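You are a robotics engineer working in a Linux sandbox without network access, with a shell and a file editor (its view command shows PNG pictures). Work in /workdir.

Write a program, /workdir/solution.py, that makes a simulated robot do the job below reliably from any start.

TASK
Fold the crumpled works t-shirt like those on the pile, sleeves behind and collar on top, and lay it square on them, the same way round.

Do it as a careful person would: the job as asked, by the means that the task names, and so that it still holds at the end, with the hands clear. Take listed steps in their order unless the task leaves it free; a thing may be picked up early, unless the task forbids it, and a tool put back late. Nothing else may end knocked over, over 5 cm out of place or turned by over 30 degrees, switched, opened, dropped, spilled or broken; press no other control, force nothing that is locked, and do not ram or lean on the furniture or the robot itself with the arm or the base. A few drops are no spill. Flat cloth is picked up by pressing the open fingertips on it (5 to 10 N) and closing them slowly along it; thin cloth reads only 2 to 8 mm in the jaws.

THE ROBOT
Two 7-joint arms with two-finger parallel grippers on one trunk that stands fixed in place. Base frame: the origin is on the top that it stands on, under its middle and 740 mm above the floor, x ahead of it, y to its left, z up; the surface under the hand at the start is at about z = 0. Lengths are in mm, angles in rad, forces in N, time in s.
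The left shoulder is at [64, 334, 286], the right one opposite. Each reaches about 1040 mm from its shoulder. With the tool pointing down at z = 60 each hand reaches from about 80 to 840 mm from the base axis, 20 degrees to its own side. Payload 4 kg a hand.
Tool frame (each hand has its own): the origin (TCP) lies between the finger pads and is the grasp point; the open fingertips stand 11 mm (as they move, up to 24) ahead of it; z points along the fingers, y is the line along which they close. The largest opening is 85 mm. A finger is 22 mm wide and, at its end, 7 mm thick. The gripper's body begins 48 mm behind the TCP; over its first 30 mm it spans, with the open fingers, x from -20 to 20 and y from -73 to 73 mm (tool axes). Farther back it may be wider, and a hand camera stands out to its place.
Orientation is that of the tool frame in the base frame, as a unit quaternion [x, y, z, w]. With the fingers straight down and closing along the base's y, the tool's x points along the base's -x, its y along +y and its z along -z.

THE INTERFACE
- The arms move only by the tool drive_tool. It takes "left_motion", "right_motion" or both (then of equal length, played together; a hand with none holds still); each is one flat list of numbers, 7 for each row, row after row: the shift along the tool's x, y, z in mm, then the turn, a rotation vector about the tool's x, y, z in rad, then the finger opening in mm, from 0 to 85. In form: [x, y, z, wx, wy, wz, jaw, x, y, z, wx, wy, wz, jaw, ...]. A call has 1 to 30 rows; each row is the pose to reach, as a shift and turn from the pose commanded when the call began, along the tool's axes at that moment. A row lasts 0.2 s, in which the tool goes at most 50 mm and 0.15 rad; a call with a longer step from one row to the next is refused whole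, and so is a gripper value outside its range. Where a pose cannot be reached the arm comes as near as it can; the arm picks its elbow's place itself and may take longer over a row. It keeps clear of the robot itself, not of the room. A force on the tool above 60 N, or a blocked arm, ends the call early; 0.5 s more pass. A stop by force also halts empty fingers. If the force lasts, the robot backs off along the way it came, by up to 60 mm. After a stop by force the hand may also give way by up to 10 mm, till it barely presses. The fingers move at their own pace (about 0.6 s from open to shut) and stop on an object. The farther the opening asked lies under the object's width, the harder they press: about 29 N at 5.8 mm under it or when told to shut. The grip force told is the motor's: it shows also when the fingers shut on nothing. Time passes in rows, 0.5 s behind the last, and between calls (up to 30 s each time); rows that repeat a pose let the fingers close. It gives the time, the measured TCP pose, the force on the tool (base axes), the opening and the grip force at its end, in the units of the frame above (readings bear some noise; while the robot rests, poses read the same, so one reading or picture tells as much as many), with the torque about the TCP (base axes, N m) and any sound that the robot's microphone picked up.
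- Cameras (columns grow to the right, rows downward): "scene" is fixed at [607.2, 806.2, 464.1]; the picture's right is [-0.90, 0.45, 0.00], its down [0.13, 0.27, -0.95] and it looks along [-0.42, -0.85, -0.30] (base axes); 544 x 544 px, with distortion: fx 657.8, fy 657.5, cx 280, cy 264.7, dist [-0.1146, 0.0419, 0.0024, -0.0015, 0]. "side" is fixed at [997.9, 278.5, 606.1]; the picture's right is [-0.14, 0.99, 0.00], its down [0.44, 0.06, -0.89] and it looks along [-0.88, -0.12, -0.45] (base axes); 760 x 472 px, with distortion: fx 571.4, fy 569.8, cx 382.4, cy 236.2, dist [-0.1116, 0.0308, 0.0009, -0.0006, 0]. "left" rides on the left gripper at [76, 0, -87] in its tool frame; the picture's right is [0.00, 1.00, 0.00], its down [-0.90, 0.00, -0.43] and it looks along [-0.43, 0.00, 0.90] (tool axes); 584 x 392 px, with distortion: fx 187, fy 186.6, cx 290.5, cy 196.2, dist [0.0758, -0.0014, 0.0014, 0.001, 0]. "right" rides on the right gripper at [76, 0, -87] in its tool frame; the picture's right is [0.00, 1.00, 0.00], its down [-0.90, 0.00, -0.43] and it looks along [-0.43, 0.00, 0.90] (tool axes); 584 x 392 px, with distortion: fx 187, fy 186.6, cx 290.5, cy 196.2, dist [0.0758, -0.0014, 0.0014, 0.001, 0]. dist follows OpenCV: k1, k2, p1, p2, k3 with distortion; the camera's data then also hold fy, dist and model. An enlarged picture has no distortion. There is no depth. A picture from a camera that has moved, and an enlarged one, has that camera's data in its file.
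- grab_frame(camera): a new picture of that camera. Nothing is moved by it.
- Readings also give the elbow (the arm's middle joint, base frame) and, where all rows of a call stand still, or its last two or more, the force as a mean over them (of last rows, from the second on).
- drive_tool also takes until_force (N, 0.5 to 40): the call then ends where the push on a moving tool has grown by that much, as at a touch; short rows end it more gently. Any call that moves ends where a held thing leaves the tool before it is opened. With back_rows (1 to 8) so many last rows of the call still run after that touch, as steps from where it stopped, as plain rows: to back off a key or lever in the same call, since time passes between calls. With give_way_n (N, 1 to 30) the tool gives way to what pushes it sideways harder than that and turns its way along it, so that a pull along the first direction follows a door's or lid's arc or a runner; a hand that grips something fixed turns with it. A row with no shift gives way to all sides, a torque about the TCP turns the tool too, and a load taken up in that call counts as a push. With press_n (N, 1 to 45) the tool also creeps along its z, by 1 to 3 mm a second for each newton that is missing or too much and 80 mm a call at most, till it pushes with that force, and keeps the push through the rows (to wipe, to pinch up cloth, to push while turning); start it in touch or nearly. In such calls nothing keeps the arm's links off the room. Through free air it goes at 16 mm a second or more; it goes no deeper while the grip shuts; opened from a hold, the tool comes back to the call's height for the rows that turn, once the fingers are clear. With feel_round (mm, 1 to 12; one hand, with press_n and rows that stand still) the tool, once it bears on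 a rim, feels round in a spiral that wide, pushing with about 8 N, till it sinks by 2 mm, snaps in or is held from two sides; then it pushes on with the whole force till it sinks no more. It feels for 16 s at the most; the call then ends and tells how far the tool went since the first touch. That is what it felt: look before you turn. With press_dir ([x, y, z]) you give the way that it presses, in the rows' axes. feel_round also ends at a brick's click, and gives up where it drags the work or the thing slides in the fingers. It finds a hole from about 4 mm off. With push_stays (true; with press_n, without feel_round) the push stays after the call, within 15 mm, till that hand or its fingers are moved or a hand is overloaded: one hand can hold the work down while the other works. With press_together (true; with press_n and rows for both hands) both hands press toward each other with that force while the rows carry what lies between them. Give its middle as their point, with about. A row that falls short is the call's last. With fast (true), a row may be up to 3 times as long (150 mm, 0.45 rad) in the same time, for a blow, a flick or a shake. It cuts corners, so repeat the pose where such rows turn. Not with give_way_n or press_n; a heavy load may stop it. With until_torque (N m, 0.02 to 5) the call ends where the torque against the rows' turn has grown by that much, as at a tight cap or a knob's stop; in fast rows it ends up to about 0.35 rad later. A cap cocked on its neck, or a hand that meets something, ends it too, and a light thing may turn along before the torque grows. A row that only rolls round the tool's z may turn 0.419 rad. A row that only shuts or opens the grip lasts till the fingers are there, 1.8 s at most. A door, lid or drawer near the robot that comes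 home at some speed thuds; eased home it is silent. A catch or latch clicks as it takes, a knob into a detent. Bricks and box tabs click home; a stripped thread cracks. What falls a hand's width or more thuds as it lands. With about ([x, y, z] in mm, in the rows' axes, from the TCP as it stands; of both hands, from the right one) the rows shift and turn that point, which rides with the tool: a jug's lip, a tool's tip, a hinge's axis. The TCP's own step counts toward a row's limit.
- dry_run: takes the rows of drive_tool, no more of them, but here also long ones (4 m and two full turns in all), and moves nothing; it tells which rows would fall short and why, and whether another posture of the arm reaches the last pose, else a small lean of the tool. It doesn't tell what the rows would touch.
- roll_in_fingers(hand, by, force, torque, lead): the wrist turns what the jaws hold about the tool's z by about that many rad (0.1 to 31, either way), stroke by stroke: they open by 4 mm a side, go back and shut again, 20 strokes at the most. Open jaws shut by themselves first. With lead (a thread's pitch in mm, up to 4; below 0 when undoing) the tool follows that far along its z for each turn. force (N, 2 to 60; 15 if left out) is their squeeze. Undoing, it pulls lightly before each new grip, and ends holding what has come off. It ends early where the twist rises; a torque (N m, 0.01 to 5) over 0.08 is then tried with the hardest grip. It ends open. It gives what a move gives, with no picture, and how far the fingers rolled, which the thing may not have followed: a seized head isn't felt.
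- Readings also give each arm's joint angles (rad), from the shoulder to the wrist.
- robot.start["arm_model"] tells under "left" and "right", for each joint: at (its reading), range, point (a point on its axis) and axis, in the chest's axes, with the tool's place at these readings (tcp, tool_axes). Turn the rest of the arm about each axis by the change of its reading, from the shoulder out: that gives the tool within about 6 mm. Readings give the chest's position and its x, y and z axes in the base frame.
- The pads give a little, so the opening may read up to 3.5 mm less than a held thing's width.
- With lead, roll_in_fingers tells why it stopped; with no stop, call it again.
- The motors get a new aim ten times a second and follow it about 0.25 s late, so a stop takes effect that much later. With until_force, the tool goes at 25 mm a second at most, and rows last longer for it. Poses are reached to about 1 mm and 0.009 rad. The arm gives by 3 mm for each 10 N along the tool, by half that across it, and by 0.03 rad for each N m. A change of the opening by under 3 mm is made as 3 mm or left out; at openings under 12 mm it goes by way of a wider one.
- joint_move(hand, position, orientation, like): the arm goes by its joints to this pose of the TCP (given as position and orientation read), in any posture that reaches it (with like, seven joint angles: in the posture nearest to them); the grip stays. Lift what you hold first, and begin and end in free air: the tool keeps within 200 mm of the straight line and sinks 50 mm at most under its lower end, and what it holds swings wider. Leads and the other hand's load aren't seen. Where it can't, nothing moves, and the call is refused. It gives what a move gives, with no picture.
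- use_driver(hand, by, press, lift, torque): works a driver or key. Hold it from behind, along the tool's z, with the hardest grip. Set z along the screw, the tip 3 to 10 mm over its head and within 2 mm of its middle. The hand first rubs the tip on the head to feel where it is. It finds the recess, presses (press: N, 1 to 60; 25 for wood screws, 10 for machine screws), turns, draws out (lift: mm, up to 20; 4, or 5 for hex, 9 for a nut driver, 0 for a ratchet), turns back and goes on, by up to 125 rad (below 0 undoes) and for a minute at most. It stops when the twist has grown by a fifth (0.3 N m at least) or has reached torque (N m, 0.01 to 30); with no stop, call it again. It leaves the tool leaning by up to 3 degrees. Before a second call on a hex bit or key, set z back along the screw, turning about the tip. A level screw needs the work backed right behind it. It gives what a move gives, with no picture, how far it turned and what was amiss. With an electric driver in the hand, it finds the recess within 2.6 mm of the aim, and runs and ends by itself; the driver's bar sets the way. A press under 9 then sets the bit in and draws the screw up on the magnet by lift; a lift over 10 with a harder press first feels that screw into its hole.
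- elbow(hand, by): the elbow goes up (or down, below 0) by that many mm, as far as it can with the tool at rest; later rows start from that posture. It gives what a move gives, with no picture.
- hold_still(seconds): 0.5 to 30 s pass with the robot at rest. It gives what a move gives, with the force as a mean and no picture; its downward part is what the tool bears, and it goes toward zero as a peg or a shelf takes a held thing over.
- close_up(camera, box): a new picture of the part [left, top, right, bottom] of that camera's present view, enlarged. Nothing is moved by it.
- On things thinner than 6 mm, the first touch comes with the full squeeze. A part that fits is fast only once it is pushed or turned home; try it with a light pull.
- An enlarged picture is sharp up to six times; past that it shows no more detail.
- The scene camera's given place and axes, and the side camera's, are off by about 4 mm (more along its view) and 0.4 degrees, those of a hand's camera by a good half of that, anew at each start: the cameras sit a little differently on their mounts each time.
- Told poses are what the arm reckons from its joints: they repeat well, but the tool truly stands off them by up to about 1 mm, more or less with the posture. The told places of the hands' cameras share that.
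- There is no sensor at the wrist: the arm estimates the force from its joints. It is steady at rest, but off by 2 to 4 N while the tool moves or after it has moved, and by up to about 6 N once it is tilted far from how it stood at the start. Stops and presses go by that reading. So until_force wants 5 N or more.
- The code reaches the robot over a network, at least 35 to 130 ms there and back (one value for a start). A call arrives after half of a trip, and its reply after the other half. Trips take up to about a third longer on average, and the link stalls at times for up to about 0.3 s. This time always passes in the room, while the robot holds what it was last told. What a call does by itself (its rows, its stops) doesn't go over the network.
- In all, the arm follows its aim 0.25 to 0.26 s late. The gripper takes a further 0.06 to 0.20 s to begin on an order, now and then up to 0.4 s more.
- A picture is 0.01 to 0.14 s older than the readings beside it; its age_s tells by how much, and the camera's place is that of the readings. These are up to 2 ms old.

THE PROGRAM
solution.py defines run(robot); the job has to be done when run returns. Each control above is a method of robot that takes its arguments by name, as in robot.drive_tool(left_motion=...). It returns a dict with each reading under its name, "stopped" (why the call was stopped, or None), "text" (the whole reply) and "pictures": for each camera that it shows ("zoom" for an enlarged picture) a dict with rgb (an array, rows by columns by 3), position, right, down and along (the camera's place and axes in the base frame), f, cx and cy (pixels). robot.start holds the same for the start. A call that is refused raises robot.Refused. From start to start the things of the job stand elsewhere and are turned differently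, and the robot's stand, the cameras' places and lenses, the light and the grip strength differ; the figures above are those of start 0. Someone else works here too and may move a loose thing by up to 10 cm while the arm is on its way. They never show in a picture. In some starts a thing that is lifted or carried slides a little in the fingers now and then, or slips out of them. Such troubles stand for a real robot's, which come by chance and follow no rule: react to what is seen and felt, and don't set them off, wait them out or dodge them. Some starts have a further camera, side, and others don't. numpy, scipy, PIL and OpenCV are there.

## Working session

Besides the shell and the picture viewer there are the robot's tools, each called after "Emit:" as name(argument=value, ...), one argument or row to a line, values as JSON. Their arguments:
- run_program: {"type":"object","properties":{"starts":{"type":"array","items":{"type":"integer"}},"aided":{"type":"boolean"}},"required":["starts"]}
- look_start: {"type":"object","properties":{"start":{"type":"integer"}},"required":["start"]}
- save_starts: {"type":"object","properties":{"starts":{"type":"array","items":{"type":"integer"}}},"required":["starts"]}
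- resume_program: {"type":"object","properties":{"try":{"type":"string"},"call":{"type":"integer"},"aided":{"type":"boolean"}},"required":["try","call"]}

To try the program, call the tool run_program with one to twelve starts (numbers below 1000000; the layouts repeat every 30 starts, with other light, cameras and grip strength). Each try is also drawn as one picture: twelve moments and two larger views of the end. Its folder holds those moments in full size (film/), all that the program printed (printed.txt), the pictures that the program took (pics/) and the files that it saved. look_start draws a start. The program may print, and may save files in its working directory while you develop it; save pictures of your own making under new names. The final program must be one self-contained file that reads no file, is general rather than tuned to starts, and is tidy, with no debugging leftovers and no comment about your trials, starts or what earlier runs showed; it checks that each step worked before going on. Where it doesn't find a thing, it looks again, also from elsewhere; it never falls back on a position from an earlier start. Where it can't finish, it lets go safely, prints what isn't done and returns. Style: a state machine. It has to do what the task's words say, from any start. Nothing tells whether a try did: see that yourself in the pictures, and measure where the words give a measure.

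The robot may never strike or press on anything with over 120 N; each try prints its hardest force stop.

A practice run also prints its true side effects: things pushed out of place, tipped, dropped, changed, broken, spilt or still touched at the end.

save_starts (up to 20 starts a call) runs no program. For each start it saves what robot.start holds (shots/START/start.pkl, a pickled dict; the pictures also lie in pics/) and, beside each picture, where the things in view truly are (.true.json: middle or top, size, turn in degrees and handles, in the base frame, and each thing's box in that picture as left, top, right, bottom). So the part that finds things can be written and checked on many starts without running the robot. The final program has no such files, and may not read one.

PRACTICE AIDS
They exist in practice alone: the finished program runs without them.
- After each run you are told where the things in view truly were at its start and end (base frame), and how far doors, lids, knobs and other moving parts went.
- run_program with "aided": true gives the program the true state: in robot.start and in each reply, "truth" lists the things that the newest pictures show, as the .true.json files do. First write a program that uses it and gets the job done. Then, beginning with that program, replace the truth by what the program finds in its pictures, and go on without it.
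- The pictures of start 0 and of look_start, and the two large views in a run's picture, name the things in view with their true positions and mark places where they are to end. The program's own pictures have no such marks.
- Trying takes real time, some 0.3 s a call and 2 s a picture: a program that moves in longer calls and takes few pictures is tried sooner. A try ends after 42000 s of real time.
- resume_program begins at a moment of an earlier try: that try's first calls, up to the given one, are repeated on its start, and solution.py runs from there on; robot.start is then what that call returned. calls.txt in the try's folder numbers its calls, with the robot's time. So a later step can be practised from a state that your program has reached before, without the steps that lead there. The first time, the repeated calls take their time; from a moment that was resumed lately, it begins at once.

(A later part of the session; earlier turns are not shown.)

```bash
cd /workdir; sed -n 1,380p prog/c_job.py
```

```text
class Shirt:
    """The measures of the t-shirt, in mm."""

    HALF_BODY = 225.0
    DIAGONAL = 740.0          # between the pinches at a sleeve's tip and at the opposite corner of the hem
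    SPAN = 690.0              # between the pinches at the tips of both sleeves
    HEM_DROP = 495.0          # how far the hem hangs under the held sleeves
    PIT_TO_FOLD = 90.0        # from an armpit to the cross fold
    TOP_TO_FOLD = 187.0       # from the line between the sleeves' tips to the cross fold
    COLLAR_DROP = 371.0       # how far the collar hangs under the held cross fold
    SIDE_HOLDS = vec(22, 240)  # from the cross fold to the pinches on the side fold
    SLEEVE_DROP = 490.0       # how far the far sleeve hangs under the held side fold
    TWIST = 2.1               # from the side to which its bulk hangs to the camera of a hand that holds a tip, in rad


AHEAD, ACROSS = heading(0.0), heading(PI / 2)


class Job:
    """The state machine: each state does one step, checks it and gives the next state."""

    TIME_LIMIT = 520.0
    REFOLD_UNTIL = 340.0
    MISHAP_LIMIT = 8
    HANG_HEIGHT = 850.0
    SHOW_HEIGHT = 570.0
    HOME_TOLERANCE = 30.0

    def __init__(self, robot):
        self.body = Body(robot)
        self.arms = self.body.arms
        self.cameras = {camera: picture for camera, picture in robot.start["pictures"].items() if camera not in HANDS}
        self.fixtures = [(LEVEL, 95)] + [(at_height(arm.shoulder, 0), 50) for arm in self.arms.values()]
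        self.bench = self.logo = self.home = self.pile = None
        self.station = self.hem_at = self.fold_at = self.side_hands = None
        self.first_hand, self.first_way, self.twist = None, -0.5, Shirt.TWIST
        self.hung = self.span = self.drop = self.lobe_place = self.hem_hand = None
        self.pile_pushed = self.pile_placed = self.rough_hold = False
        self.poor_holds = self.missed_tips = 0
        self.undone = ["the shirt is not folded and on the pile"]

    def run(self):
        state, mishaps = self.survey, 0
        while state:
            try:
                state = state()
            except (Mishap, self.body.robot.Refused) as mishap:
                print("Set back:", mishap)
                mishaps += 1
                closing = {self.give_up: self.finish, self.return_pile: self.retry_return, self.retry_return: self.finish, self.finish: None}
                state = closing.get(state, self.recover)
            late = self.body.reading["time"] > self.TIME_LIMIT or mishaps > self.MISHAP_LIMIT
            if late and state in (self.recover, self.pick_up, self.place_pile, self.take_lowest):
                state = self.give_up
        print("Not done: " + "; ".join(self.undone) if self.undone else "The shirt lies folded on the pile.")

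    # Room and reach

    def clear(self, points):
        """The distance from points on the bench to its edges and to the robot's feet."""
        return np.minimum.reduce([self.bench.inside(points), *(length((points - centre)[..., :2]) - radius for centre, radius in self.fixtures)])

    def room(self, points):
        """The distance from points on the bench to the nearest edge or thing."""
        return np.minimum(self.clear(points), self.pile.outside(points))

    def lane(self, pile, shift):
        """How far a pile that slides by that shift passes from the robot's feet."""
        return min(pile.outside(np.linspace(centre, centre - shift, 8)).min() - radius for centre, radius in self.fixtures)

    def reach(self, hand, points):
        """How far points lie inside the region in which that hand can pinch upright."""
        own, other_one = (length((points - self.arms[h].shoulder)[..., :2]) for h in (hand, other(hand)))
        return np.minimum.reduce([own - 245, 770 - own, 3 * (other_one - 105)])

    def ease(self, poses):
        """The least margin of these poses of the hands: of reach, and from the robot, the bench and its back panel."""
        margins, links = [], []
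        for hand, wish in poses.items():
            axes, elbow, _, strain = self.arms[hand].stance(wish)
            starts, ends = self.arms[hand].links(wish[:3], axes, elbow)
            links.append((starts[:, None], ends[:, None]))
            margins += [np.min(gap(*links[-1], *Body.MAST) - Arm.RADII[:, None] - Body.MAST_RADII),
                        np.min(self.bench.off_panel(np.linspace(starts, ends, 5)) - Arm.RADII), 100 - 3000 * strain,
                        np.min(ends[2:6, 2] - Arm.RADII[2:6]), 300 * (2.9 - abs(wrap(wish[3] - self.arms[hand].outward(wish))))]
        if len(links) == 2:
            margins.append(np.min(gap(*links[0], links[1][0][:, 0], links[1][1][:, 0]) - Arm.RADII[:, None] - Arm.RADII))
        return min(margins)

    def ease_of(self, ways):
        """The least margin at the stops of these ways and halfway between them."""
        fine = [way + [(first + second) / 2 for first, second in zip(way, way[1:])] for way in ways.values()]
        return min(self.ease(dict(zip(ways, poses))) for poses in zip(*fine))

    def easiest(self, hand, poses, enough):
        """The first of these poses that has enough margin beside the other arm as it stands, or else the best."""
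        return max(poses, key=lambda wish: min(self.ease({hand: wish, other(hand): self.body.pose(other(hand))}), enough))

    def headroom(self, hand, points):
        """The margin of that hand when it holds something up at these points."""
        distance, nearest = length((points - self.arms[hand].shoulder)[..., :2]), np.interp(points[..., 2], [300, 500, 800], [150, 290, 400])
        return np.minimum.reduce([distance - nearest, 800 - distance, self.bench.before_panel(points) - 40, points[..., 0] - 150])

    def best_spot(self, margins, angles=(0.0,)):
        """The spot ahead of the robot, and the direction there, whose least margin is greatest."""
        points = Site(LEVEL, 0.0).at(*np.mgrid[200:601:10, -400:401:10].reshape(2, -1))
        merits = np.array([np.min(margins(points, heading(angle)), axis=0) for angle in angles])
        i, j = np.unravel_index(np.argmax(merits), merits.shape)
        return points[j], heading(angles[i])

    def waiting(self, hand):
        """A pose out on the hand's own side."""
        poses = [pose(at_height(self.arms[hand].shoulder + distance * heading(SIDE[hand] * angle), 330), 0.0)
                 for distance, angle in ((390, 0.35), (390, 0.1), (350, -0.15), (310, -0.5))]
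        return max(poses, key=lambda wish: min(self.ease({hand: wish}), 50))

    def raised(self, hand, height):
        """The hand's present pose, lifted to that height if it is lower."""
        return self.body.offset(hand, max(0, height - self.body.tip(hand)[2]) * UP)

    def hands_along(self, way):
        """The hands in their order along that direction."""
        return sorted(HANDS, key=lambda hand: self.arms[hand].shoulder @ way)

    def upright(self, hand, tip, closing, tilt=LEVEL):
        """A pose whose fingers close along the given direction."""
        return pose(tip, self.arms[hand].easier_yaw(tip, bearing(closing) + PI / 2), tilt)

    def facing(self, hand, tip, way, tilt=LEVEL):
        """A pose with the camera that way, as nearly as the wrist allows."""
        out = self.arms[hand].outward(tip)
        return pose(tip, out + np.clip(wrap(bearing(way) - out), -1.7, 1.7), tilt)

    def dangling(self, hand, tip):
        """A pose that holds the shirt up, turned so that its bulk leads when it is trailed toward the hand's own side."""
        out = self.arms[hand].outward(tip)
        return pose(tip, out + np.clip(wrap(SIDE[hand] * PI / 2 + self.twist - out), -2.4, 2.4))

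    def at_rim(self, hand, tip, outward):
        """A pose for a pinch at the cloth's rim: with the camera outward, unless something stands there."""
        poses = [self.facing(hand, tip, outward)]
        for tilt, angle in ((0, 0.7), (0.3, 0.7), (0.3, 1.4), (0.5, 1.4)):
            for way in map(heading, bearing(outward) + vec(angle, -angle)):
                poses.append(self.facing(hand, tip, way, -tilt * way))
        return self.easiest(hand, poses, 25)

    def overhead(self, hand, centre, wide_way, height=440.0):
        """A pose from which the hand's camera sees the bench round a point."""
        wish = self.upright(hand, at_height(centre, height), wide_way)
        for _ in range(3):
            axes = self.arms[hand].stance(wish)[0]
            eye, sight = wish[:3] + axes @ (76, 0, -111), axes @ (-0.09, 0, 1)
            wish[:2] += 0.6 * (centre - eye + sight * eye[2] / sight[2])[:2]
        return wish

    def nearest_hand(self, point):
        return max((hand for hand in HANDS if hand not in self.body.holding), key=lambda hand: self.reach(hand, point))

    def fixed_views(self):
        return [self.body.view(camera) for camera in self.cameras]

    def show_place(self):
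        """The fixed camera that best sees a shirt held out by both hands, and the site at which to hold it."""
        def margins(points, way):
            across, sight = np.cross(UP, way), view.place - points
            marks = [points + v * across + z * UP for v, z in ((-230, 70), (230, 70), (0, 300))]
            posts = []
            for post, radius in [(arm.shoulder, 70) for arm in self.arms.values()] + [(Body.MAST[0, 2], 35)]:
                share = ((view.place - post) @ way) / (sight @ way + 1e-3)
                aside = np.abs((view.place - post) @ across - share * (sight @ across))
                posts.append(np.where((share > 0) & (share < 1), 48 + (aside - 240 * share - radius) / 4, 100))
            return [*(3 * self.headroom(hand, points + SIDE[hand] * 370 * across + self.SHOW_HEIGHT * UP) + 50 for hand in HANDS),
                    *map(view.inside, marks), *(self.pile.off_sight(view.place, mark) for mark in marks), *posts,
                    300 * (np.abs(unit(sight - 300 * UP) @ way) - 0.5), 50 + self.room(points) / 5,
                    75 - np.abs(points @ ACROSS) / 8 - 50 * abs(way @ ACROSS)]

        places = []
        for camera, picture in self.cameras.items():
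            view = View(picture, self.body, camera)
            spot, way = self.best_spot(margins, np.arange(-0.8, 0.9, 0.1))
            places.append((min(margins(spot, way)) - 12 * (camera != "scene"), camera, Site(spot, bearing(way))))
        return max(places, key=lambda place: place[0])[1:]

    # The ways of the three drapes

    def spread_ways(self, site, span=Shirt.SPAN, drop=Shirt.HEM_DROP):
        """Lays the shirt down with its hem at the site, and ends with the sleeves as far apart as there is room."""
        high = drop + self.pile.top
        for last in np.arange(span / 2, 190, -25):
            stops = [(span / 2, -10, high + 40, 0), (span / 2, -10, high, 0), (span / 2, 330, high - 330, 0.5), (last, 450, 75, 0.8)]
            ways = {hand: [pose(site.at(side * u, v, z), site.angle, tilt * site.v) for u, v, z, tilt in stops]
                    for side, hand in zip((-1, 1), self.hands_along(site.u))}
            if self.ease({hand: way[-1] for hand, way in ways.items()}) > 25:
                break
        return ways

    def half_fold_ways(self, site, span=2 * Shirt.HALF_BODY - 30):
        """Lays the shirt down collar first, so that its lower part comes to lie underneath and the fold at the site."""
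        ways = {}
        for side, hand in zip((-1, 1), self.hands_along(site.u)):
            u = side * span / 2
            stops = [(411, Shirt.COLLAR_DROP + 50, 0.5), (406, Shirt.COLLAR_DROP + 12, 0.5), (331, Shirt.COLLAR_DROP - 65, 0.4),
                     (0, 12 + self.pile.surface(site.at(u, 0)), 0)]
            ways[hand] = [pose(site.at(u, v, z), site.angle, tilt * site.v) for v, z, tilt in stops]
        return ways

    def side_hold(self, site, u, v, z=0.0, tilt=0.0):
        """A pose on the side fold, with the camera along it and away from the robot."""
        return pose(site.at(u, v, z), bearing(np.copysign(1, site.v @ AHEAD) * site.v), tilt * site.u)

    def side_fold_ways(self, pile, hands):
        """Lays the far sleeve and side on the pile, and the shirt's front back over them."""
        half = pile.width / 2
        stops = [(half - 226, 10, Shirt.SLEEVE_DROP + 55, 0), (half - 226, 10, Shirt.SLEEVE_DROP + 5, 0), (half + 33, 10, 280, 0.6),
                 (12, 4, 118, 0.6), (18 - half, 0, 26, 0.6)]
        return {hand: [self.side_hold(pile.site, u, v + along - pile.long / 2, pile.top + z, tilt) for u, v, z, tilt in stops]
                for along, hand in zip(Shirt.SIDE_HOLDS + (2, 5), hands)}

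    def plan(self):
        """Chooses the nearest place for the pile at which both hands can do all three drapes; tells whether there is one."""
        def merit(ways, site):
            return min(self.ease_of(ways), self.clear(site.at(np.linspace(-1, 1, 5) * Shirt.HALF_BODY, 0)).min(), 25)

        def lift(site):
            ways = self.side_fold_ways(pile, hands)
            return {hand: [self.side_hold(site, -pile.width / 2, along - 20, 300), ways[hand][0]] for along, hand in zip(Shirt.SIDE_HOLDS, hands)}

        best, home = -30.0, self.home
        for u, v in sorted(((u, v) for u in range(-450, 151, 25) for v in (0, 130, 170, 210, 250)), key=lambda at: abs(at[0]) + at[1]):
            pile, cost = home.shifted(u, v), (abs(u) + v) / 100 + 8 * bool(u or v)
            sides, hands = max((min(self.ease_of(self.side_fold_ways(pile.shifted(slack, 0), hands)) for slack in (-20, 20)), hands)
                               for hands in (HANDS, HANDS[::-1]))
            margin = min(sides, self.lane(home, v * home.site.v), self.lane(pile, -u * home.site.u), 25,
                         3 * (self.bench.before_panel(pile.site.at(0, pile.long / 2)) - 22))
            if margin - cost > best:
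                spread, hem_at = max((merit(self.spread_ways(site), site) - i, (0, along))
                                     for i, along in enumerate((-171, -215, -260)) for site in [pile.site.shifted(0, along)])
                halve, fold_at = max((min(merit(self.half_fold_ways(site), site), self.ease_of(lift(site))) - i - j, (aside, along))
                                     for i, aside in enumerate(range(-140, -341, -40)) for j, along in enumerate((-190, -215, -240))
                                     for site in [pile.site.shifted(aside, along)])
                if min(margin, spread, halve) - cost > best:
                    best = min(margin, spread, halve) - cost
                    self.station, self.hem_at, self.fold_at, self.side_hands = pile, hem_at, fold_at, hands
            if best > 25 - cost:
                break
        return best > -30

    # Steps that several states use

    def look_at_pile(self, either_way=False, hand=None):
        """Measures where the pile stands; gives the view."""
        site = self.pile.site
        hand = hand or self.nearest_hand(site.origin)
        for height, wide_way in ((420, site.v), (470, site.u)):
            self.body.move({hand: [self.overhead(hand, site.origin, wide_way, height)]}, jaw=85)
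            view = self.body.view(hand)
            pile = self.pile.refit(view, either_way)
            if pile:
                self.pile = pile
                return view
        raise Mishap("the pile does not show where it was")

    def stroke(self, hand, start, way, shift, tilt, roll):
        """The poses of a push in which the open fingertips skim the bench, so that they meet the lowest shirt of the pile."""
        wish, poses = self.upright(hand, start + 15 * tilt * way, np.cross(UP, way), tilt * way) + pose(LEVEL, roll), []
        for offset in (-24 * way, shift / 2, shift, shift - 35 * way):
            x, y, z = self.arms[hand].stance(wish + pose(offset, 0))[0][2]
            poses.append(wish + pose(offset + (4 + 11 * abs(x) + 49 * abs(y) + 13 * z) * UP, 0))
        rise = pose(UP - min(tilt, 0) * way, 0)
        return [poses[0] + 265 * rise, poses[0] + 90 * rise, *poses, poses[-1] + pose(265 * UP, 0)]

    def push_pile(self, goal, tolerance):
        """Slides the pile there with two fingertips at its side, and looks whether it has come."""
        body = self.body
        free = [hand for hand in HANDS if hand not in body.holding]
        idle = {hand: self.waiting(hand) if hand in free else body.pose(hand) for hand in HANDS}
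        lag = 0.0
        for _ in range(5):
            pile, rest = self.pile, goal.origin - self.pile.site.origin
            if length(rest) < tolerance:
                return True
            legs = [(np.sign(rest @ axis) * axis, abs(rest @ axis), size / 2) for axis, size in ((goal.u, pile.width), (goal.v, pile.long))]
            way, distance, half = max(legs, key=lambda leg: (self.lane(pile, leg[1] * leg[0]) > 0, leg[1]))
            aside = rest - distance * way
            start, shift = pile.site.origin - (half + 13) * way, distance * way + unit(aside) * min(length(aside), 0.1 * distance)
            near = min(free, key=lambda hand: length(start + shift / 2 - self.arms[hand].shoulder))
            strokes = [(hand, self.stroke(hand, start, way, shift + lag * way, tilt, roll)) for hand in free
                       for roll in (0, PI) for tilt in (0.4 * (way @ unit(pile.site.origin) > 0.3), 0, -0.12, -0.2)]
            hand, poses = max(strokes, key=lambda stroke: min(20, *(self.ease({**idle, stroke[0]: wish}) for wish in stroke[1])) + 35 * (stroke[0] == near))
            body.move({**{resting: [idle[resting]] for resting in free}, hand: [poses[0] + pose(130 * way + 40 * UP, 0), poses[0]]}, jaw=85)
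            body.raise_elbows([hand])
            body.move({hand: poses[1:3]})
            body.move({hand: poses[3:5]}, step=22)
            body.move({hand: poses[5:]})
            body.raise_elbows([hand])
            pile.site = Site(pile.site.origin + shift, goal.angle)
            self.look_at_pile(hand=hand)
            lag = np.clip(lag + (pile.site.origin - self.pile.site.origin) @ way, 0, 20)
        return length(goal.origin - self.pile.site.origin) < tolerance

    def loose_cloth(self, chart):
        """The largest piece of cloth on the bench beside the pile."""
        mask = chart.largest(chart.cloth & (self.pile.outside(chart.points) > 22) & (self.bench.inside(chart.points) > -20), 2500)
        if mask is None:
            raise Mishap("no cloth shows where the shirt should lie")
        return mask

    def pinch_tip(self, hand, guess, way):
        """Looks for the end of the lying cloth in that direction and pinches it; gives the hand's turn against the rim."""
        for _ in range(3):
            over = self.at_rim(hand, guess + 20 * way, way)
            self.body.move({hand: [over + pose(270 * (UP - over[4:]), 0)]}, jaw=85)
            chart = Map([self.body.view(hand)], Site(guess, bearing(way)), (-260, 240), (-190, 190))
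            tip, inward = chart.outmost(self.loose_cloth(chart), way)
            spot = tip + 20 * inward
            if length(tip - guess) < 150 or self.room(tip) < 25:
                if self.room(spot) < 25 or self.reach(hand, spot) < -60:
                    raise Mishap("the tip of the cloth lies out of reach")
                wish = self.at_rim(hand, spot, -inward)
                if self.body.pinch({hand: wish}, 45):
                    return wrap(wish[3] - bearing(-inward))
            guess = tip
        raise Mishap("the fingers got no hold of the tip")

    def lower_edge(self, view, site, long, top):
        """Places along a site's v axis, and how high over each the cloth ends that hangs from that height."""
        z, v = np.mgrid[10:top - 65:5, -long:long + 1:5]
        points = site.at(0 * v, v, z)
        colours, seen = view.read(points)
        blue = ndimage.binary_opening(is_blue(colours) & seen & (self.pile.off_sight(view.place, points) > 15))
        labels, count = ndimage.label(blue | ~seen & ndimage.binary_closing(blue, np.ones((1, 30))))
        if count == 0:
            raise Mishap("no shirt hangs from the hands")
        cloth = labels == 1 + np.argmax(np.bincount(labels.ravel())[1:])
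        rows = np.where(cloth.any(0), cloth.argmax(0), len(z) - 1)
        sure = seen[np.maximum(rows - 2, 0), np.arange(len(rows))]
        sure[[0, -1]] = True
        return v[0], np.interp(v[0], v[0, sure], z[rows[sure], 0])

    def between_hands(self):
        return length(self.body.tip("left") - self.body.tip("right"))

    def holds(self, site, u, z, places):
        """Poses of hands that hold the cloth out along a site's v axis. The older hold keeps its turn, lest it wind the cloth up."""
        older = self.body.holding[0]
        ways = {older: heading(self.body.pose(older)[3]), other(older): site.u - SIDE[older] * site.v}
        return {hand: self.facing(hand, site.at(u, v, z), ways[hand]) for hand, v in places.items()}

    @staticmethod
    def ways_of(stops):
        return {hand: [stop[hand] for stop in stops] for hand in HANDS}

    def stretch(self, longest):
        """Draws the held cloth taut; gives the distance between the hands then."""
        left, right = map(self.body.tip, HANDS)
        pull = unit(left - right) * (longest - length(left - right)) / 2
        self.body.feel({hand: [self.body.offset(hand, SIDE[hand] * pull)] for hand in HANDS}, 6)
        return self.between_hands()

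    def hang_up(self, holder):
        """Lifts the shirt over the bench, out of the way of the pile and of the other arm."""
        body, idle = self.body, other(holder)
        spot, _ = self.best_spot(lambda points, _: [
            self.bench.inside(points), self.headroom(holder, points + self.HANG_HEIGHT * UP) + 50,
            (length(points - at_height(self.arms[holder].shoulder, 0)) - 420) / 3,
            *(pile.outside(points) / 3 for pile in (self.pile, self.station)), length(points - at_height(self.arms[idle].shoulder, 0)) / 8])
        top = self.dangling(holder, spot + self.HANG_HEIGHT * UP)
        steps = [self.raised(holder, 200), top - pose(300 * UP, 0), top] if length(top[:3] - body.tip(holder)) > 40 else [top]
        body.move({holder: steps, idle: [self.raised(idle, 200), self.waiting(idle)]}, jaw=85)

    def look_down(self, hand, centre, wide_way):
        """Lifts both open hands off the cloth and looks at it with one."""
        body, idle = self.body, other(hand)
        clear = {h: body.offset(h, 130 * UP - 30 * body.tool(h)[1][:, 2]) for h in HANDS}
        body.move({hand: [clear[hand], self.overhead(hand, centre, wide_way)], idle: [clear[idle], self.waiting(idle)]}, jaw=85)
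        body.raise_elbows()
        return body.view(hand)
```

```bash
cd /workdir; sed -n 380,722p prog/c_job.py
```

```text
    # States

    def survey(self):
        """Finds the pile, its height and the bench's edges."""
        body = self.body
        body.move({hand: [body.offset(hand, (500 - body.tip(hand)[2]) * UP)] for hand in HANDS})
        views = self.fixed_views()
        for angles in ((-0.3, 0.5), (1.3,), (2.1,)):
            for hand in HANDS:
                for angle in SIDE[hand] * vec(*angles):
                    body.swing(hand, pose(at_height(self.arms[hand].shoulder + 370 * heading(angle), 540), angle, 0.3 * heading(angle)))
                    views.append(body.view(hand))
            self.pile = Pile.search(views)
            if self.pile:
                break
        else:
            self.undone.append("no pile was found")
            return self.finish
        self.look_at_pile(either_way=True)
        site = self.pile.site
        hand = self.nearest_hand(site.origin)
        wish = self.upright(hand, site.at(0, 0, 100), site.u)
        body.move({hand: [wish + pose(200 * UP, 0), wish]}, jaw=0)
        if body.feel({hand: [wish - pose(90 * UP, 0)]}, 6):
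            self.pile.top = body.tip(hand)[2]
        body.move({hand: [wish + pose(200 * UP, 0)]}, jaw=85)
        view = self.look_at_pile()
        self.bench, self.logo, self.home = Bench(view, self.pile), Logo(view, self.pile), self.pile.shifted(0, 0)
        if not self.plan():
            self.undone.append("there is no place for the pile at which both hands reach it")
            return self.finish
        self.first_hand = self.hands_along(self.pile.site.u)[0]
        for hand in HANDS:
            body.swing(hand, self.waiting(hand) + pose(190 * UP, 0))
        return self.pick_up

    def pick_up(self):
        """Pinches the lying shirt at a tip of its rim."""
        body, hand, site = self.body, self.first_hand, self.pile.site
        spot, _ = self.best_spot(lambda points, _: [self.room(points), 360 - points @ AHEAD, *(self.reach(h, points) for h in HANDS)])
        body.move({hand: [self.overhead(hand, spot, site.u)], other(hand): [self.waiting(other(hand))]}, jaw=85)
        chart = Map([body.view(hand), body.view(other(hand)), *self.fixed_views()], Site(LEVEL, 0.0), (-100, 800), (-700, 700), 4.0, 15.0)
        mask = self.loose_cloth(chart)
        ways = map(heading, site.angle + self.first_way + vec(0, 0.5, -0.5, 1.0, -1.0, 1.7, -1.7, 2.5, -2.5))
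        tips = [(tip, way) for way in ways for tip, inward in [chart.outmost(mask, way)]
                if self.room(tip + 20 * inward) > 35 and self.reach(hand, tip + 20 * inward) > -25]
        if not tips:
            self.first_hand = other(hand)
            raise Mishap("the shirt lies out of reach")
        self.missed_tips += 1
        self.twist = Shirt.TWIST + self.pinch_tip(hand, *tips[(self.missed_tips - 1) % len(tips)])
        self.missed_tips = 0
        return self.take_lowest if self.pile_placed else self.place_pile

    def place_pile(self):
        """With the shirt hung up, checks that the pile is still at home and slides it to where it is worked on."""
        self.hang_up(*self.body.holding)
        self.look_at_pile()
        if not self.pile_pushed and length(self.pile.site.origin - self.home.site.origin) > 25:
            self.home = self.pile.shifted(0, 0)
            self.plan()
        self.pile_pushed = True
        if not self.push_pile(self.station.site, 24):
            raise Mishap("the pile does not come to its working place")
        self.pile_placed = True
        return self.take_lowest

    def hanging_length(self, holder):
        """Measures with the other hand's camera, held low and level, how far the shirt hangs from this one."""
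        body, hand = self.body, other(holder)
        top, arm = body.tip(holder), self.arms[hand]
        ways = map(heading, bearing(top - arm.shoulder - 300 * AHEAD) + vec(0, -0.3, 0.3, -0.6, 0.6, -0.9, 0.9))
        poses = [self.upright(hand, at_height(top - 380 * way, 130), way, 0.9 * way) for way in ways]
        body.move({hand: [self.easiest(hand, [p for p in poses if arm.stance(p)[0][:, 2] @ unit(p[4:]) > 0.6] or poses, 40)]})
        for height in (top[2], top[2] - 300):
            if height < top[2]:
                body.move({holder: [self.dangling(holder, at_height(top, height))]}, rest=3)
            view = body.view(hand)
            with suppress(Mishap):
                return height - self.lower_edge(view, Site(top, bearing(top - view.place)), 150, height)[1].min()
        raise Mishap("no shirt hangs from the hand")

    def take_lowest(self):
        """Hangs the shirt from one hand, trails its lowest tip on the bench and pinches that with the other."""
        body = self.body
        holder, = body.holding
        taker = other(holder)
        self.hang_up(holder)
        self.hung = min(self.hanging_length(holder), Shirt.DIAGONAL + 50)

        def trail(points, way):
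            return points - 160 * way + (self.hung + 85) * UP, points + 390 * way + max(self.hung - 270, 130) * UP

        spot, way = self.best_spot(lambda points, way: [
            self.room(points), self.room(points + 130 * way), self.reach(taker, points) + 70,
            *(np.minimum(self.headroom(holder, tip) + 60, self.bench.before_panel(tip) - 20) for tip in trail(points, way)),
            length(points - 160 * way - at_height(self.arms[taker].shoulder, 0)) - 140], SIDE[holder] * np.arange(0.9, 2.0, 0.1))
        start, end = trail(spot, way)
        start = self.dangling(holder, start)
        body.move({taker: [self.waiting(taker)]})
        body.move({holder: [start]}, step=30, rest=2)
        body.raise_elbows([holder], slack=True)
        body.move({holder: [pose(end, start[3] + self.arms[holder].outward(end) - self.arms[holder].outward(start))]})
        body.raise_elbows()
        self.pinch_tip(taker, spot, -way)
        return self.drop_one_hold if self.rough_hold else self.examine

    def examine(self):
        """Draws the shirt taut before a fixed camera; its lower edge tells what the hands hold."""
        body, width = self.body, self.between_hands()
        camera, site = self.show_place()
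        tops = self.holds(site, 0, self.SHOW_HEIGHT, {hand: SIDE[hand] * width / 2 for hand in HANDS})
        body.move({hand: [self.raised(hand, 250), top] for hand, top in tops.items()})
        body.raise_elbows(slack=True)
        self.span = self.stretch(Shirt.DIAGONAL + 70) - 15
        v, edge = self.lower_edge(body.view(camera), site, 380, self.SHOW_HEIGHT)
        drops = self.SHOW_HEIGHT - edge

        def lowest(band):
            ends = dict(zip(HANDS, v[drops > drops.max() - band][[-1, 0]]))
            return ends, {hand: drops.max() - np.interp(end + 50 * SIDE[hand], v, drops) for hand, end in ends.items()}

        ends, rises = lowest(100)
        if self.span > Shirt.SPAN - 90 and drops.max() > Shirt.HEM_DROP - 35 and ends["left"] - ends["right"] > 375 and min(rises.values()) > 170:
            self.drop = np.median(drops[drops > drops.max() - 45])
            return self.spread
        ends, rises = lowest(45)
        gentle, steep = sorted(HANDS, key=rises.get)
        if self.span > Shirt.SPAN - 50 and rises[gentle] < 120 and rises[steep] > 145:
            self.drop, self.lobe_place, self.hem_hand = drops.max(), ends[steep] - 35 * SIDE[steep], steep
            return self.take_sleeve
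        return self.drop_one_hold

    def drop_one_hold(self):
        """Lets the shirt swing down, to start over: from the older hold, turned another way, if that seems to be on a tip."""
        body = self.body
        self.poor_holds += 1
        older, newer = body.holding
        hand = older
        if self.hung > Shirt.DIAGONAL - 80 and self.poor_holds % 3 and not self.rough_hold:
            hand, self.twist = newer, self.twist + 2 * PI / 3
        self.rough_hold = False
        spot, _ = self.best_spot(lambda points, _: [self.room(points) - 40, *(self.headroom(h, points + self.SHOW_HEIGHT * UP) for h in HANDS)])
        body.move(self.ways_of([self.holds(Site(spot, 0.0), 0, self.SHOW_HEIGHT, {hand: SIDE[hand] * 240, other(hand): -SIDE[hand] * 30})]))
        body.let_go([hand])
        return self.take_lowest

    def take_sleeve(self):
        """With the diagonal held, trails the free sleeve on the bench; the hand that has the hem changes to it."""
        body, hem_hand, sleeve_hand = self.body, self.hem_hand, other(self.hem_hand)
        places = {hand: SIDE[hand] * self.span / 2 - self.lobe_place for hand in HANDS}
        stops = [(55, self.drop + 30), (-90, self.drop - 55), (-160, self.drop - 130)]

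        def margins(points, way):
            across = np.cross(UP, way)
            tips = [(hand, points + u * way + v * across + z * UP) for hand, v in places.items() for u, z in stops]
            return [self.room(points + 30 * way), self.room(points - 120 * way), self.reach(hem_hand, points) + 40,
                    self.bench.inside(points - 160 * way + places[sleeve_hand] * across) + 230,
                    *(np.minimum(self.headroom(hand, tip) + 100, self.bench.before_panel(tip) - 20) for hand, tip in tips)]

        spot, way = self.best_spot(margins, np.arange(-0.2, 0.21, 0.1))
        site = Site(spot, bearing(way))
        ways = self.ways_of([self.holds(site, u, z, places) for u, z in stops])
        body.move({hand: way[:1] for hand, way in ways.items()}, step=32)
        ways[hem_hand] += self.holds(site, -175, 70, {hem_hand: places[hem_hand] - 50 * SIDE[hem_hand]}).values()
        ways[sleeve_hand] += self.holds(site, -160, self.drop - 150, {sleeve_hand: places[sleeve_hand] - 100 * SIDE[sleeve_hand]}).values()
        body.move({hand: way[1:] for hand, way in ways.items()}, step=32)
        body.let_go([hem_hand])
        body.move({hem_hand: [body.offset(hem_hand, 120 * UP)]})
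        self.pinch_tip(hem_hand, spot + 25 * way, unit(way + 0.45 * SIDE[hem_hand] * site.v))
        return self.examine

    def spread(self):
        """Lays the shirt over the pile by its sleeves."""
        body, ways = self.body, self.spread_ways(self.pile.site.shifted(*self.hem_at), self.span, self.drop)
        body.move({hand: way[:1] for hand, way in ways.items()}, rest=2)
        body.raise_elbows()
        body.move({hand: way[1:] for hand, way in ways.items()}, step=40)
        body.let_go(HANDS)
        return self.fold_across

    def find_seams(self, views, site):
        """The places on the side seams, under the armpits, where the cross fold ends."""
        chart = Map(views, site, (-380, 380), (0, 560))
        shirt, v, seams = chart.largest(chart.cloth, 100000), chart.v[:, 0], []
        if shirt is None:
            raise Mishap("the shirt does not lie open")
        for side in (-1, 1):
            outward = side * chart.u
            edge = np.where(~shirt & (outward > 100), outward, 380).min(1)
            waist = np.median(edge[np.abs(v - 260) < 30])
            by_top = np.median(np.where(shirt, chart.v, 0).max(0)[np.abs(outward[0] - 170) < 40]) - Shirt.TOP_TO_FOLD
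            by_pit = min(v[(v > 270) & (edge > waist + 45)], default=0) - Shirt.PIT_TO_FOLD
            fold = by_pit if abs(by_pit - by_top) < 55 else by_top
            if fold < 150 or not self.pile.width / 2 + 22 < waist < 310:
                raise Mishap("the shirt does not lie open")
            seams.append(site.at(side * (np.median(edge[np.abs(v - fold) < 20]) - 14), fold))
        return seams

    def fold_across(self):
        """Lifts the shirt by its side seams and lays it down with its lower part underneath."""
        body, site, fold = self.body, self.pile.site.shifted(*self.hem_at), self.pile.site.shifted(*self.fold_at)
        hands = self.hands_along(site.u)
        for _ in range(3):
            body.move({hand: [body.offset(hand, 70 * UP - 110 * site.v), pose(site.at(u, 200, 290), site.angle)]
                       for hand, u in zip(hands, (-230, 150))}, jaw=85)
            body.raise_elbows()
            seams = self.find_seams([body.view(hand) for hand in hands], site)
            if body.pinch({hand: pose(seam, site.angle) for hand, seam in zip(hands, seams)}, 50):
                break
        else:
            raise Mishap("the fingers got no hold of the side seams")
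        ways = self.half_fold_ways(fold, min(length(seams[0] - seams[1]), 400))
        body.move({hand: [body.offset(hand, 280 * UP), way[0]] for hand, way in ways.items()})
        ways = self.half_fold_ways(fold, self.stretch(2 * Shirt.HALF_BODY + 5))
        body.move({hand: way[1:] for hand, way in ways.items()})
        body.let_go(HANDS, 40)
        return self.fold_sides

    def find_side_fold(self, view, site):
        """Checks the halved shirt; gives the place where its side fold meets the cross fold."""
        hands = self.hands_along(site.u)
        middle = self.logo.find(view, site.shifted(0, self.pile.long / 2 - 20), self.pile.surface)
        if middle is None:
            self.first_hand, self.first_way = hands[1], PI
            raise Mishap("the shirt does not lie front up")
        u, v = site.of(middle.origin)
        u -= self.pile.width / 2
        chart = Map([view], site, (u - 12, u + 12), (-90, 200), height=self.pile.surface)
        fold = chart.v[chart.largest(chart.cloth)].min() if chart.cloth.any() else v
        if abs(v - fold + 10 - self.pile.long / 2) > 26 and self.body.reading["time"] < self.REFOLD_UNTIL:
            self.first_hand, self.first_way = hands[0], PI
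            raise Mishap("the cross fold lies at the wrong place")
        return u, fold

    def fold_sides(self):
        """Lifts the halved shirt by a side fold and lays it on the pile with both sides and sleeves behind."""
        body, site, hands = self.body, self.pile.site.shifted(*self.fold_at), self.side_hands
        for _ in range(3):
            u, fold = self.find_side_fold(self.look_down(hands[1], site.at(-50, 150), site.u), site)
            spots = {hand: self.side_hold(site, u, fold + along) for hand, along in zip(hands, Shirt.SIDE_HOLDS)}
            body.move({hand: [spot + pose(250 * UP, 0)] for hand, spot in spots.items()})
            if body.pinch(spots, 50):
                break
        else:
            raise Mishap("the fingers got no hold of the side fold")
        ways = self.side_fold_ways(self.pile, hands)
        body.move({hand: [body.offset(hand, 300 * UP), way[0]] for hand, way in ways.items()}, rest=3)
        body.raise_elbows()
        body.move({hand: way[1:] for hand, way in ways.items()}, step=30)
        body.let_go(HANDS, 28)
        body.move({hand: [body.offset(hand, -50 * body.tool(hand)[1][:, 2])] for hand in HANDS}, step=25)
        return self.inspect

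    def flaws(self, view):
        """What a view from above shows to be wrong with the folded shirt."""
        site, height = self.pile.site, self.pile.top + 28
        middle = self.logo.find(view, site, height)
        if middle is None:
            return ["the shirt's front does not show on the pile"]
        chart = Map([view], site, (-240, 240), (-280, 280), height=height)
        u, v = middle.of(chart.points)
        plain = (np.abs(u) < 108) & (v > -150) & (v < 128) & ~((v > -85) & (v < 55))
        cloth = chart.largest(ndimage.binary_opening(chart.cloth, iterations=2))
        checks = {"the shirt lies askew on the pile": np.abs(site.of(middle.origin)).max() > 28 or abs(middle.angle - site.angle) > 0.16,
                  "the shirt sticks out over the pile": cloth is not None and self.pile.outside(chart.points[cloth]).max() > 28,
                  "the folded shirt is creased": chart.creases(plain) > 0.12}
        return [flaw for flaw, found in checks.items() if found]

    def inspect(self):
        """Compares the folded shirt with the pile under it."""
        site = self.pile.site
        flaws = self.flaws(self.look_down(self.side_hands[1], site.origin, site.v))
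        if flaws and self.body.reading["time"] < self.REFOLD_UNTIL:
            print("To be folded again:", "; ".join(flaws))
            return self.lift_off
        self.undone = flaws
        return self.return_pile

    def lift_off(self):
        """Takes a badly folded shirt off the pile, by its collar if it can."""
        site = self.pile.site
        hand, idle = self.hands_along(site.u)
        self.body.move({idle: [self.waiting(idle)]})
        for u, v in ((-70, 145), (-100, 100), (-110, 20)):
            spot = self.facing(hand, site.at(u, v, self.pile.top + 10), -site.u)
            self.body.move({hand: [spot + pose(200 * UP, 0)]})
            if self.body.pinch({hand: spot}, 55):
                self.rough_hold = True
                return self.place_pile
        self.undone = ["the shirt lies on the pile, but is not folded neatly"]
        return self.return_pile

    def recover(self):
        """Goes on from one hand that still has the shirt, or else from the shirt as it lies."""
        body = self.body
        if self.home is None:
            return self.survey
        body.holding = [hand for hand in body.holding if body.has_cloth(hand)][-1:]
        free = [hand for hand in HANDS if hand not in body.holding]
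        body.let_go(free)
        body.move({hand: [self.raised(hand, 250)] for hand in free})
        body.raise_elbows(free)
        if not body.holding:
            return self.pick_up
        return self.take_lowest if self.pile_placed else self.place_pile

    def give_up(self):
        """Puts the shirt down on the bench."""
        body = self.body
        if body.holding:
            spot, _ = self.best_spot(lambda points, _: [self.room(points)])
            body.let_go(body.holding[1:] or [other(body.holding[0])])
            hand, = body.holding
            body.move({other(hand): [self.waiting(other(hand))], hand: [self.facing(hand, spot + 600 * UP, AHEAD)]})
            body.move({hand: [self.facing(hand, spot + 110 * UP, AHEAD)]})
            body.let_go([hand])
        return self.return_pile if self.home else self.finish

    def return_pile(self):
        """Slides the pile back to where it stood."""
        self.push_pile(self.home.site, self.HOME_TOLERANCE)
        return self.finish

    def retry_return(self):
        """Lifts the hands from a stroke that went wrong, and looks where the pile stands before it pushes on."""
        self.body.move({hand: [self.raised(hand, 330)] for hand in HANDS}, jaw=85)
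        self.look_at_pile()
        return self.return_pile()

    def finish(self):
        """Opens the hands and lifts them clear."""
        if self.home and length(self.pile.site.origin - self.home.site.origin) > self.HOME_TOLERANCE:
            self.undone.append("the pile is not back in its place")
        body = self.body
        body.holding = []
        body.move({hand: [self.raised(hand, 330)] for hand in HANDS}, jaw=85)
        return None


def run(robot):
    Job(robot).run()
```

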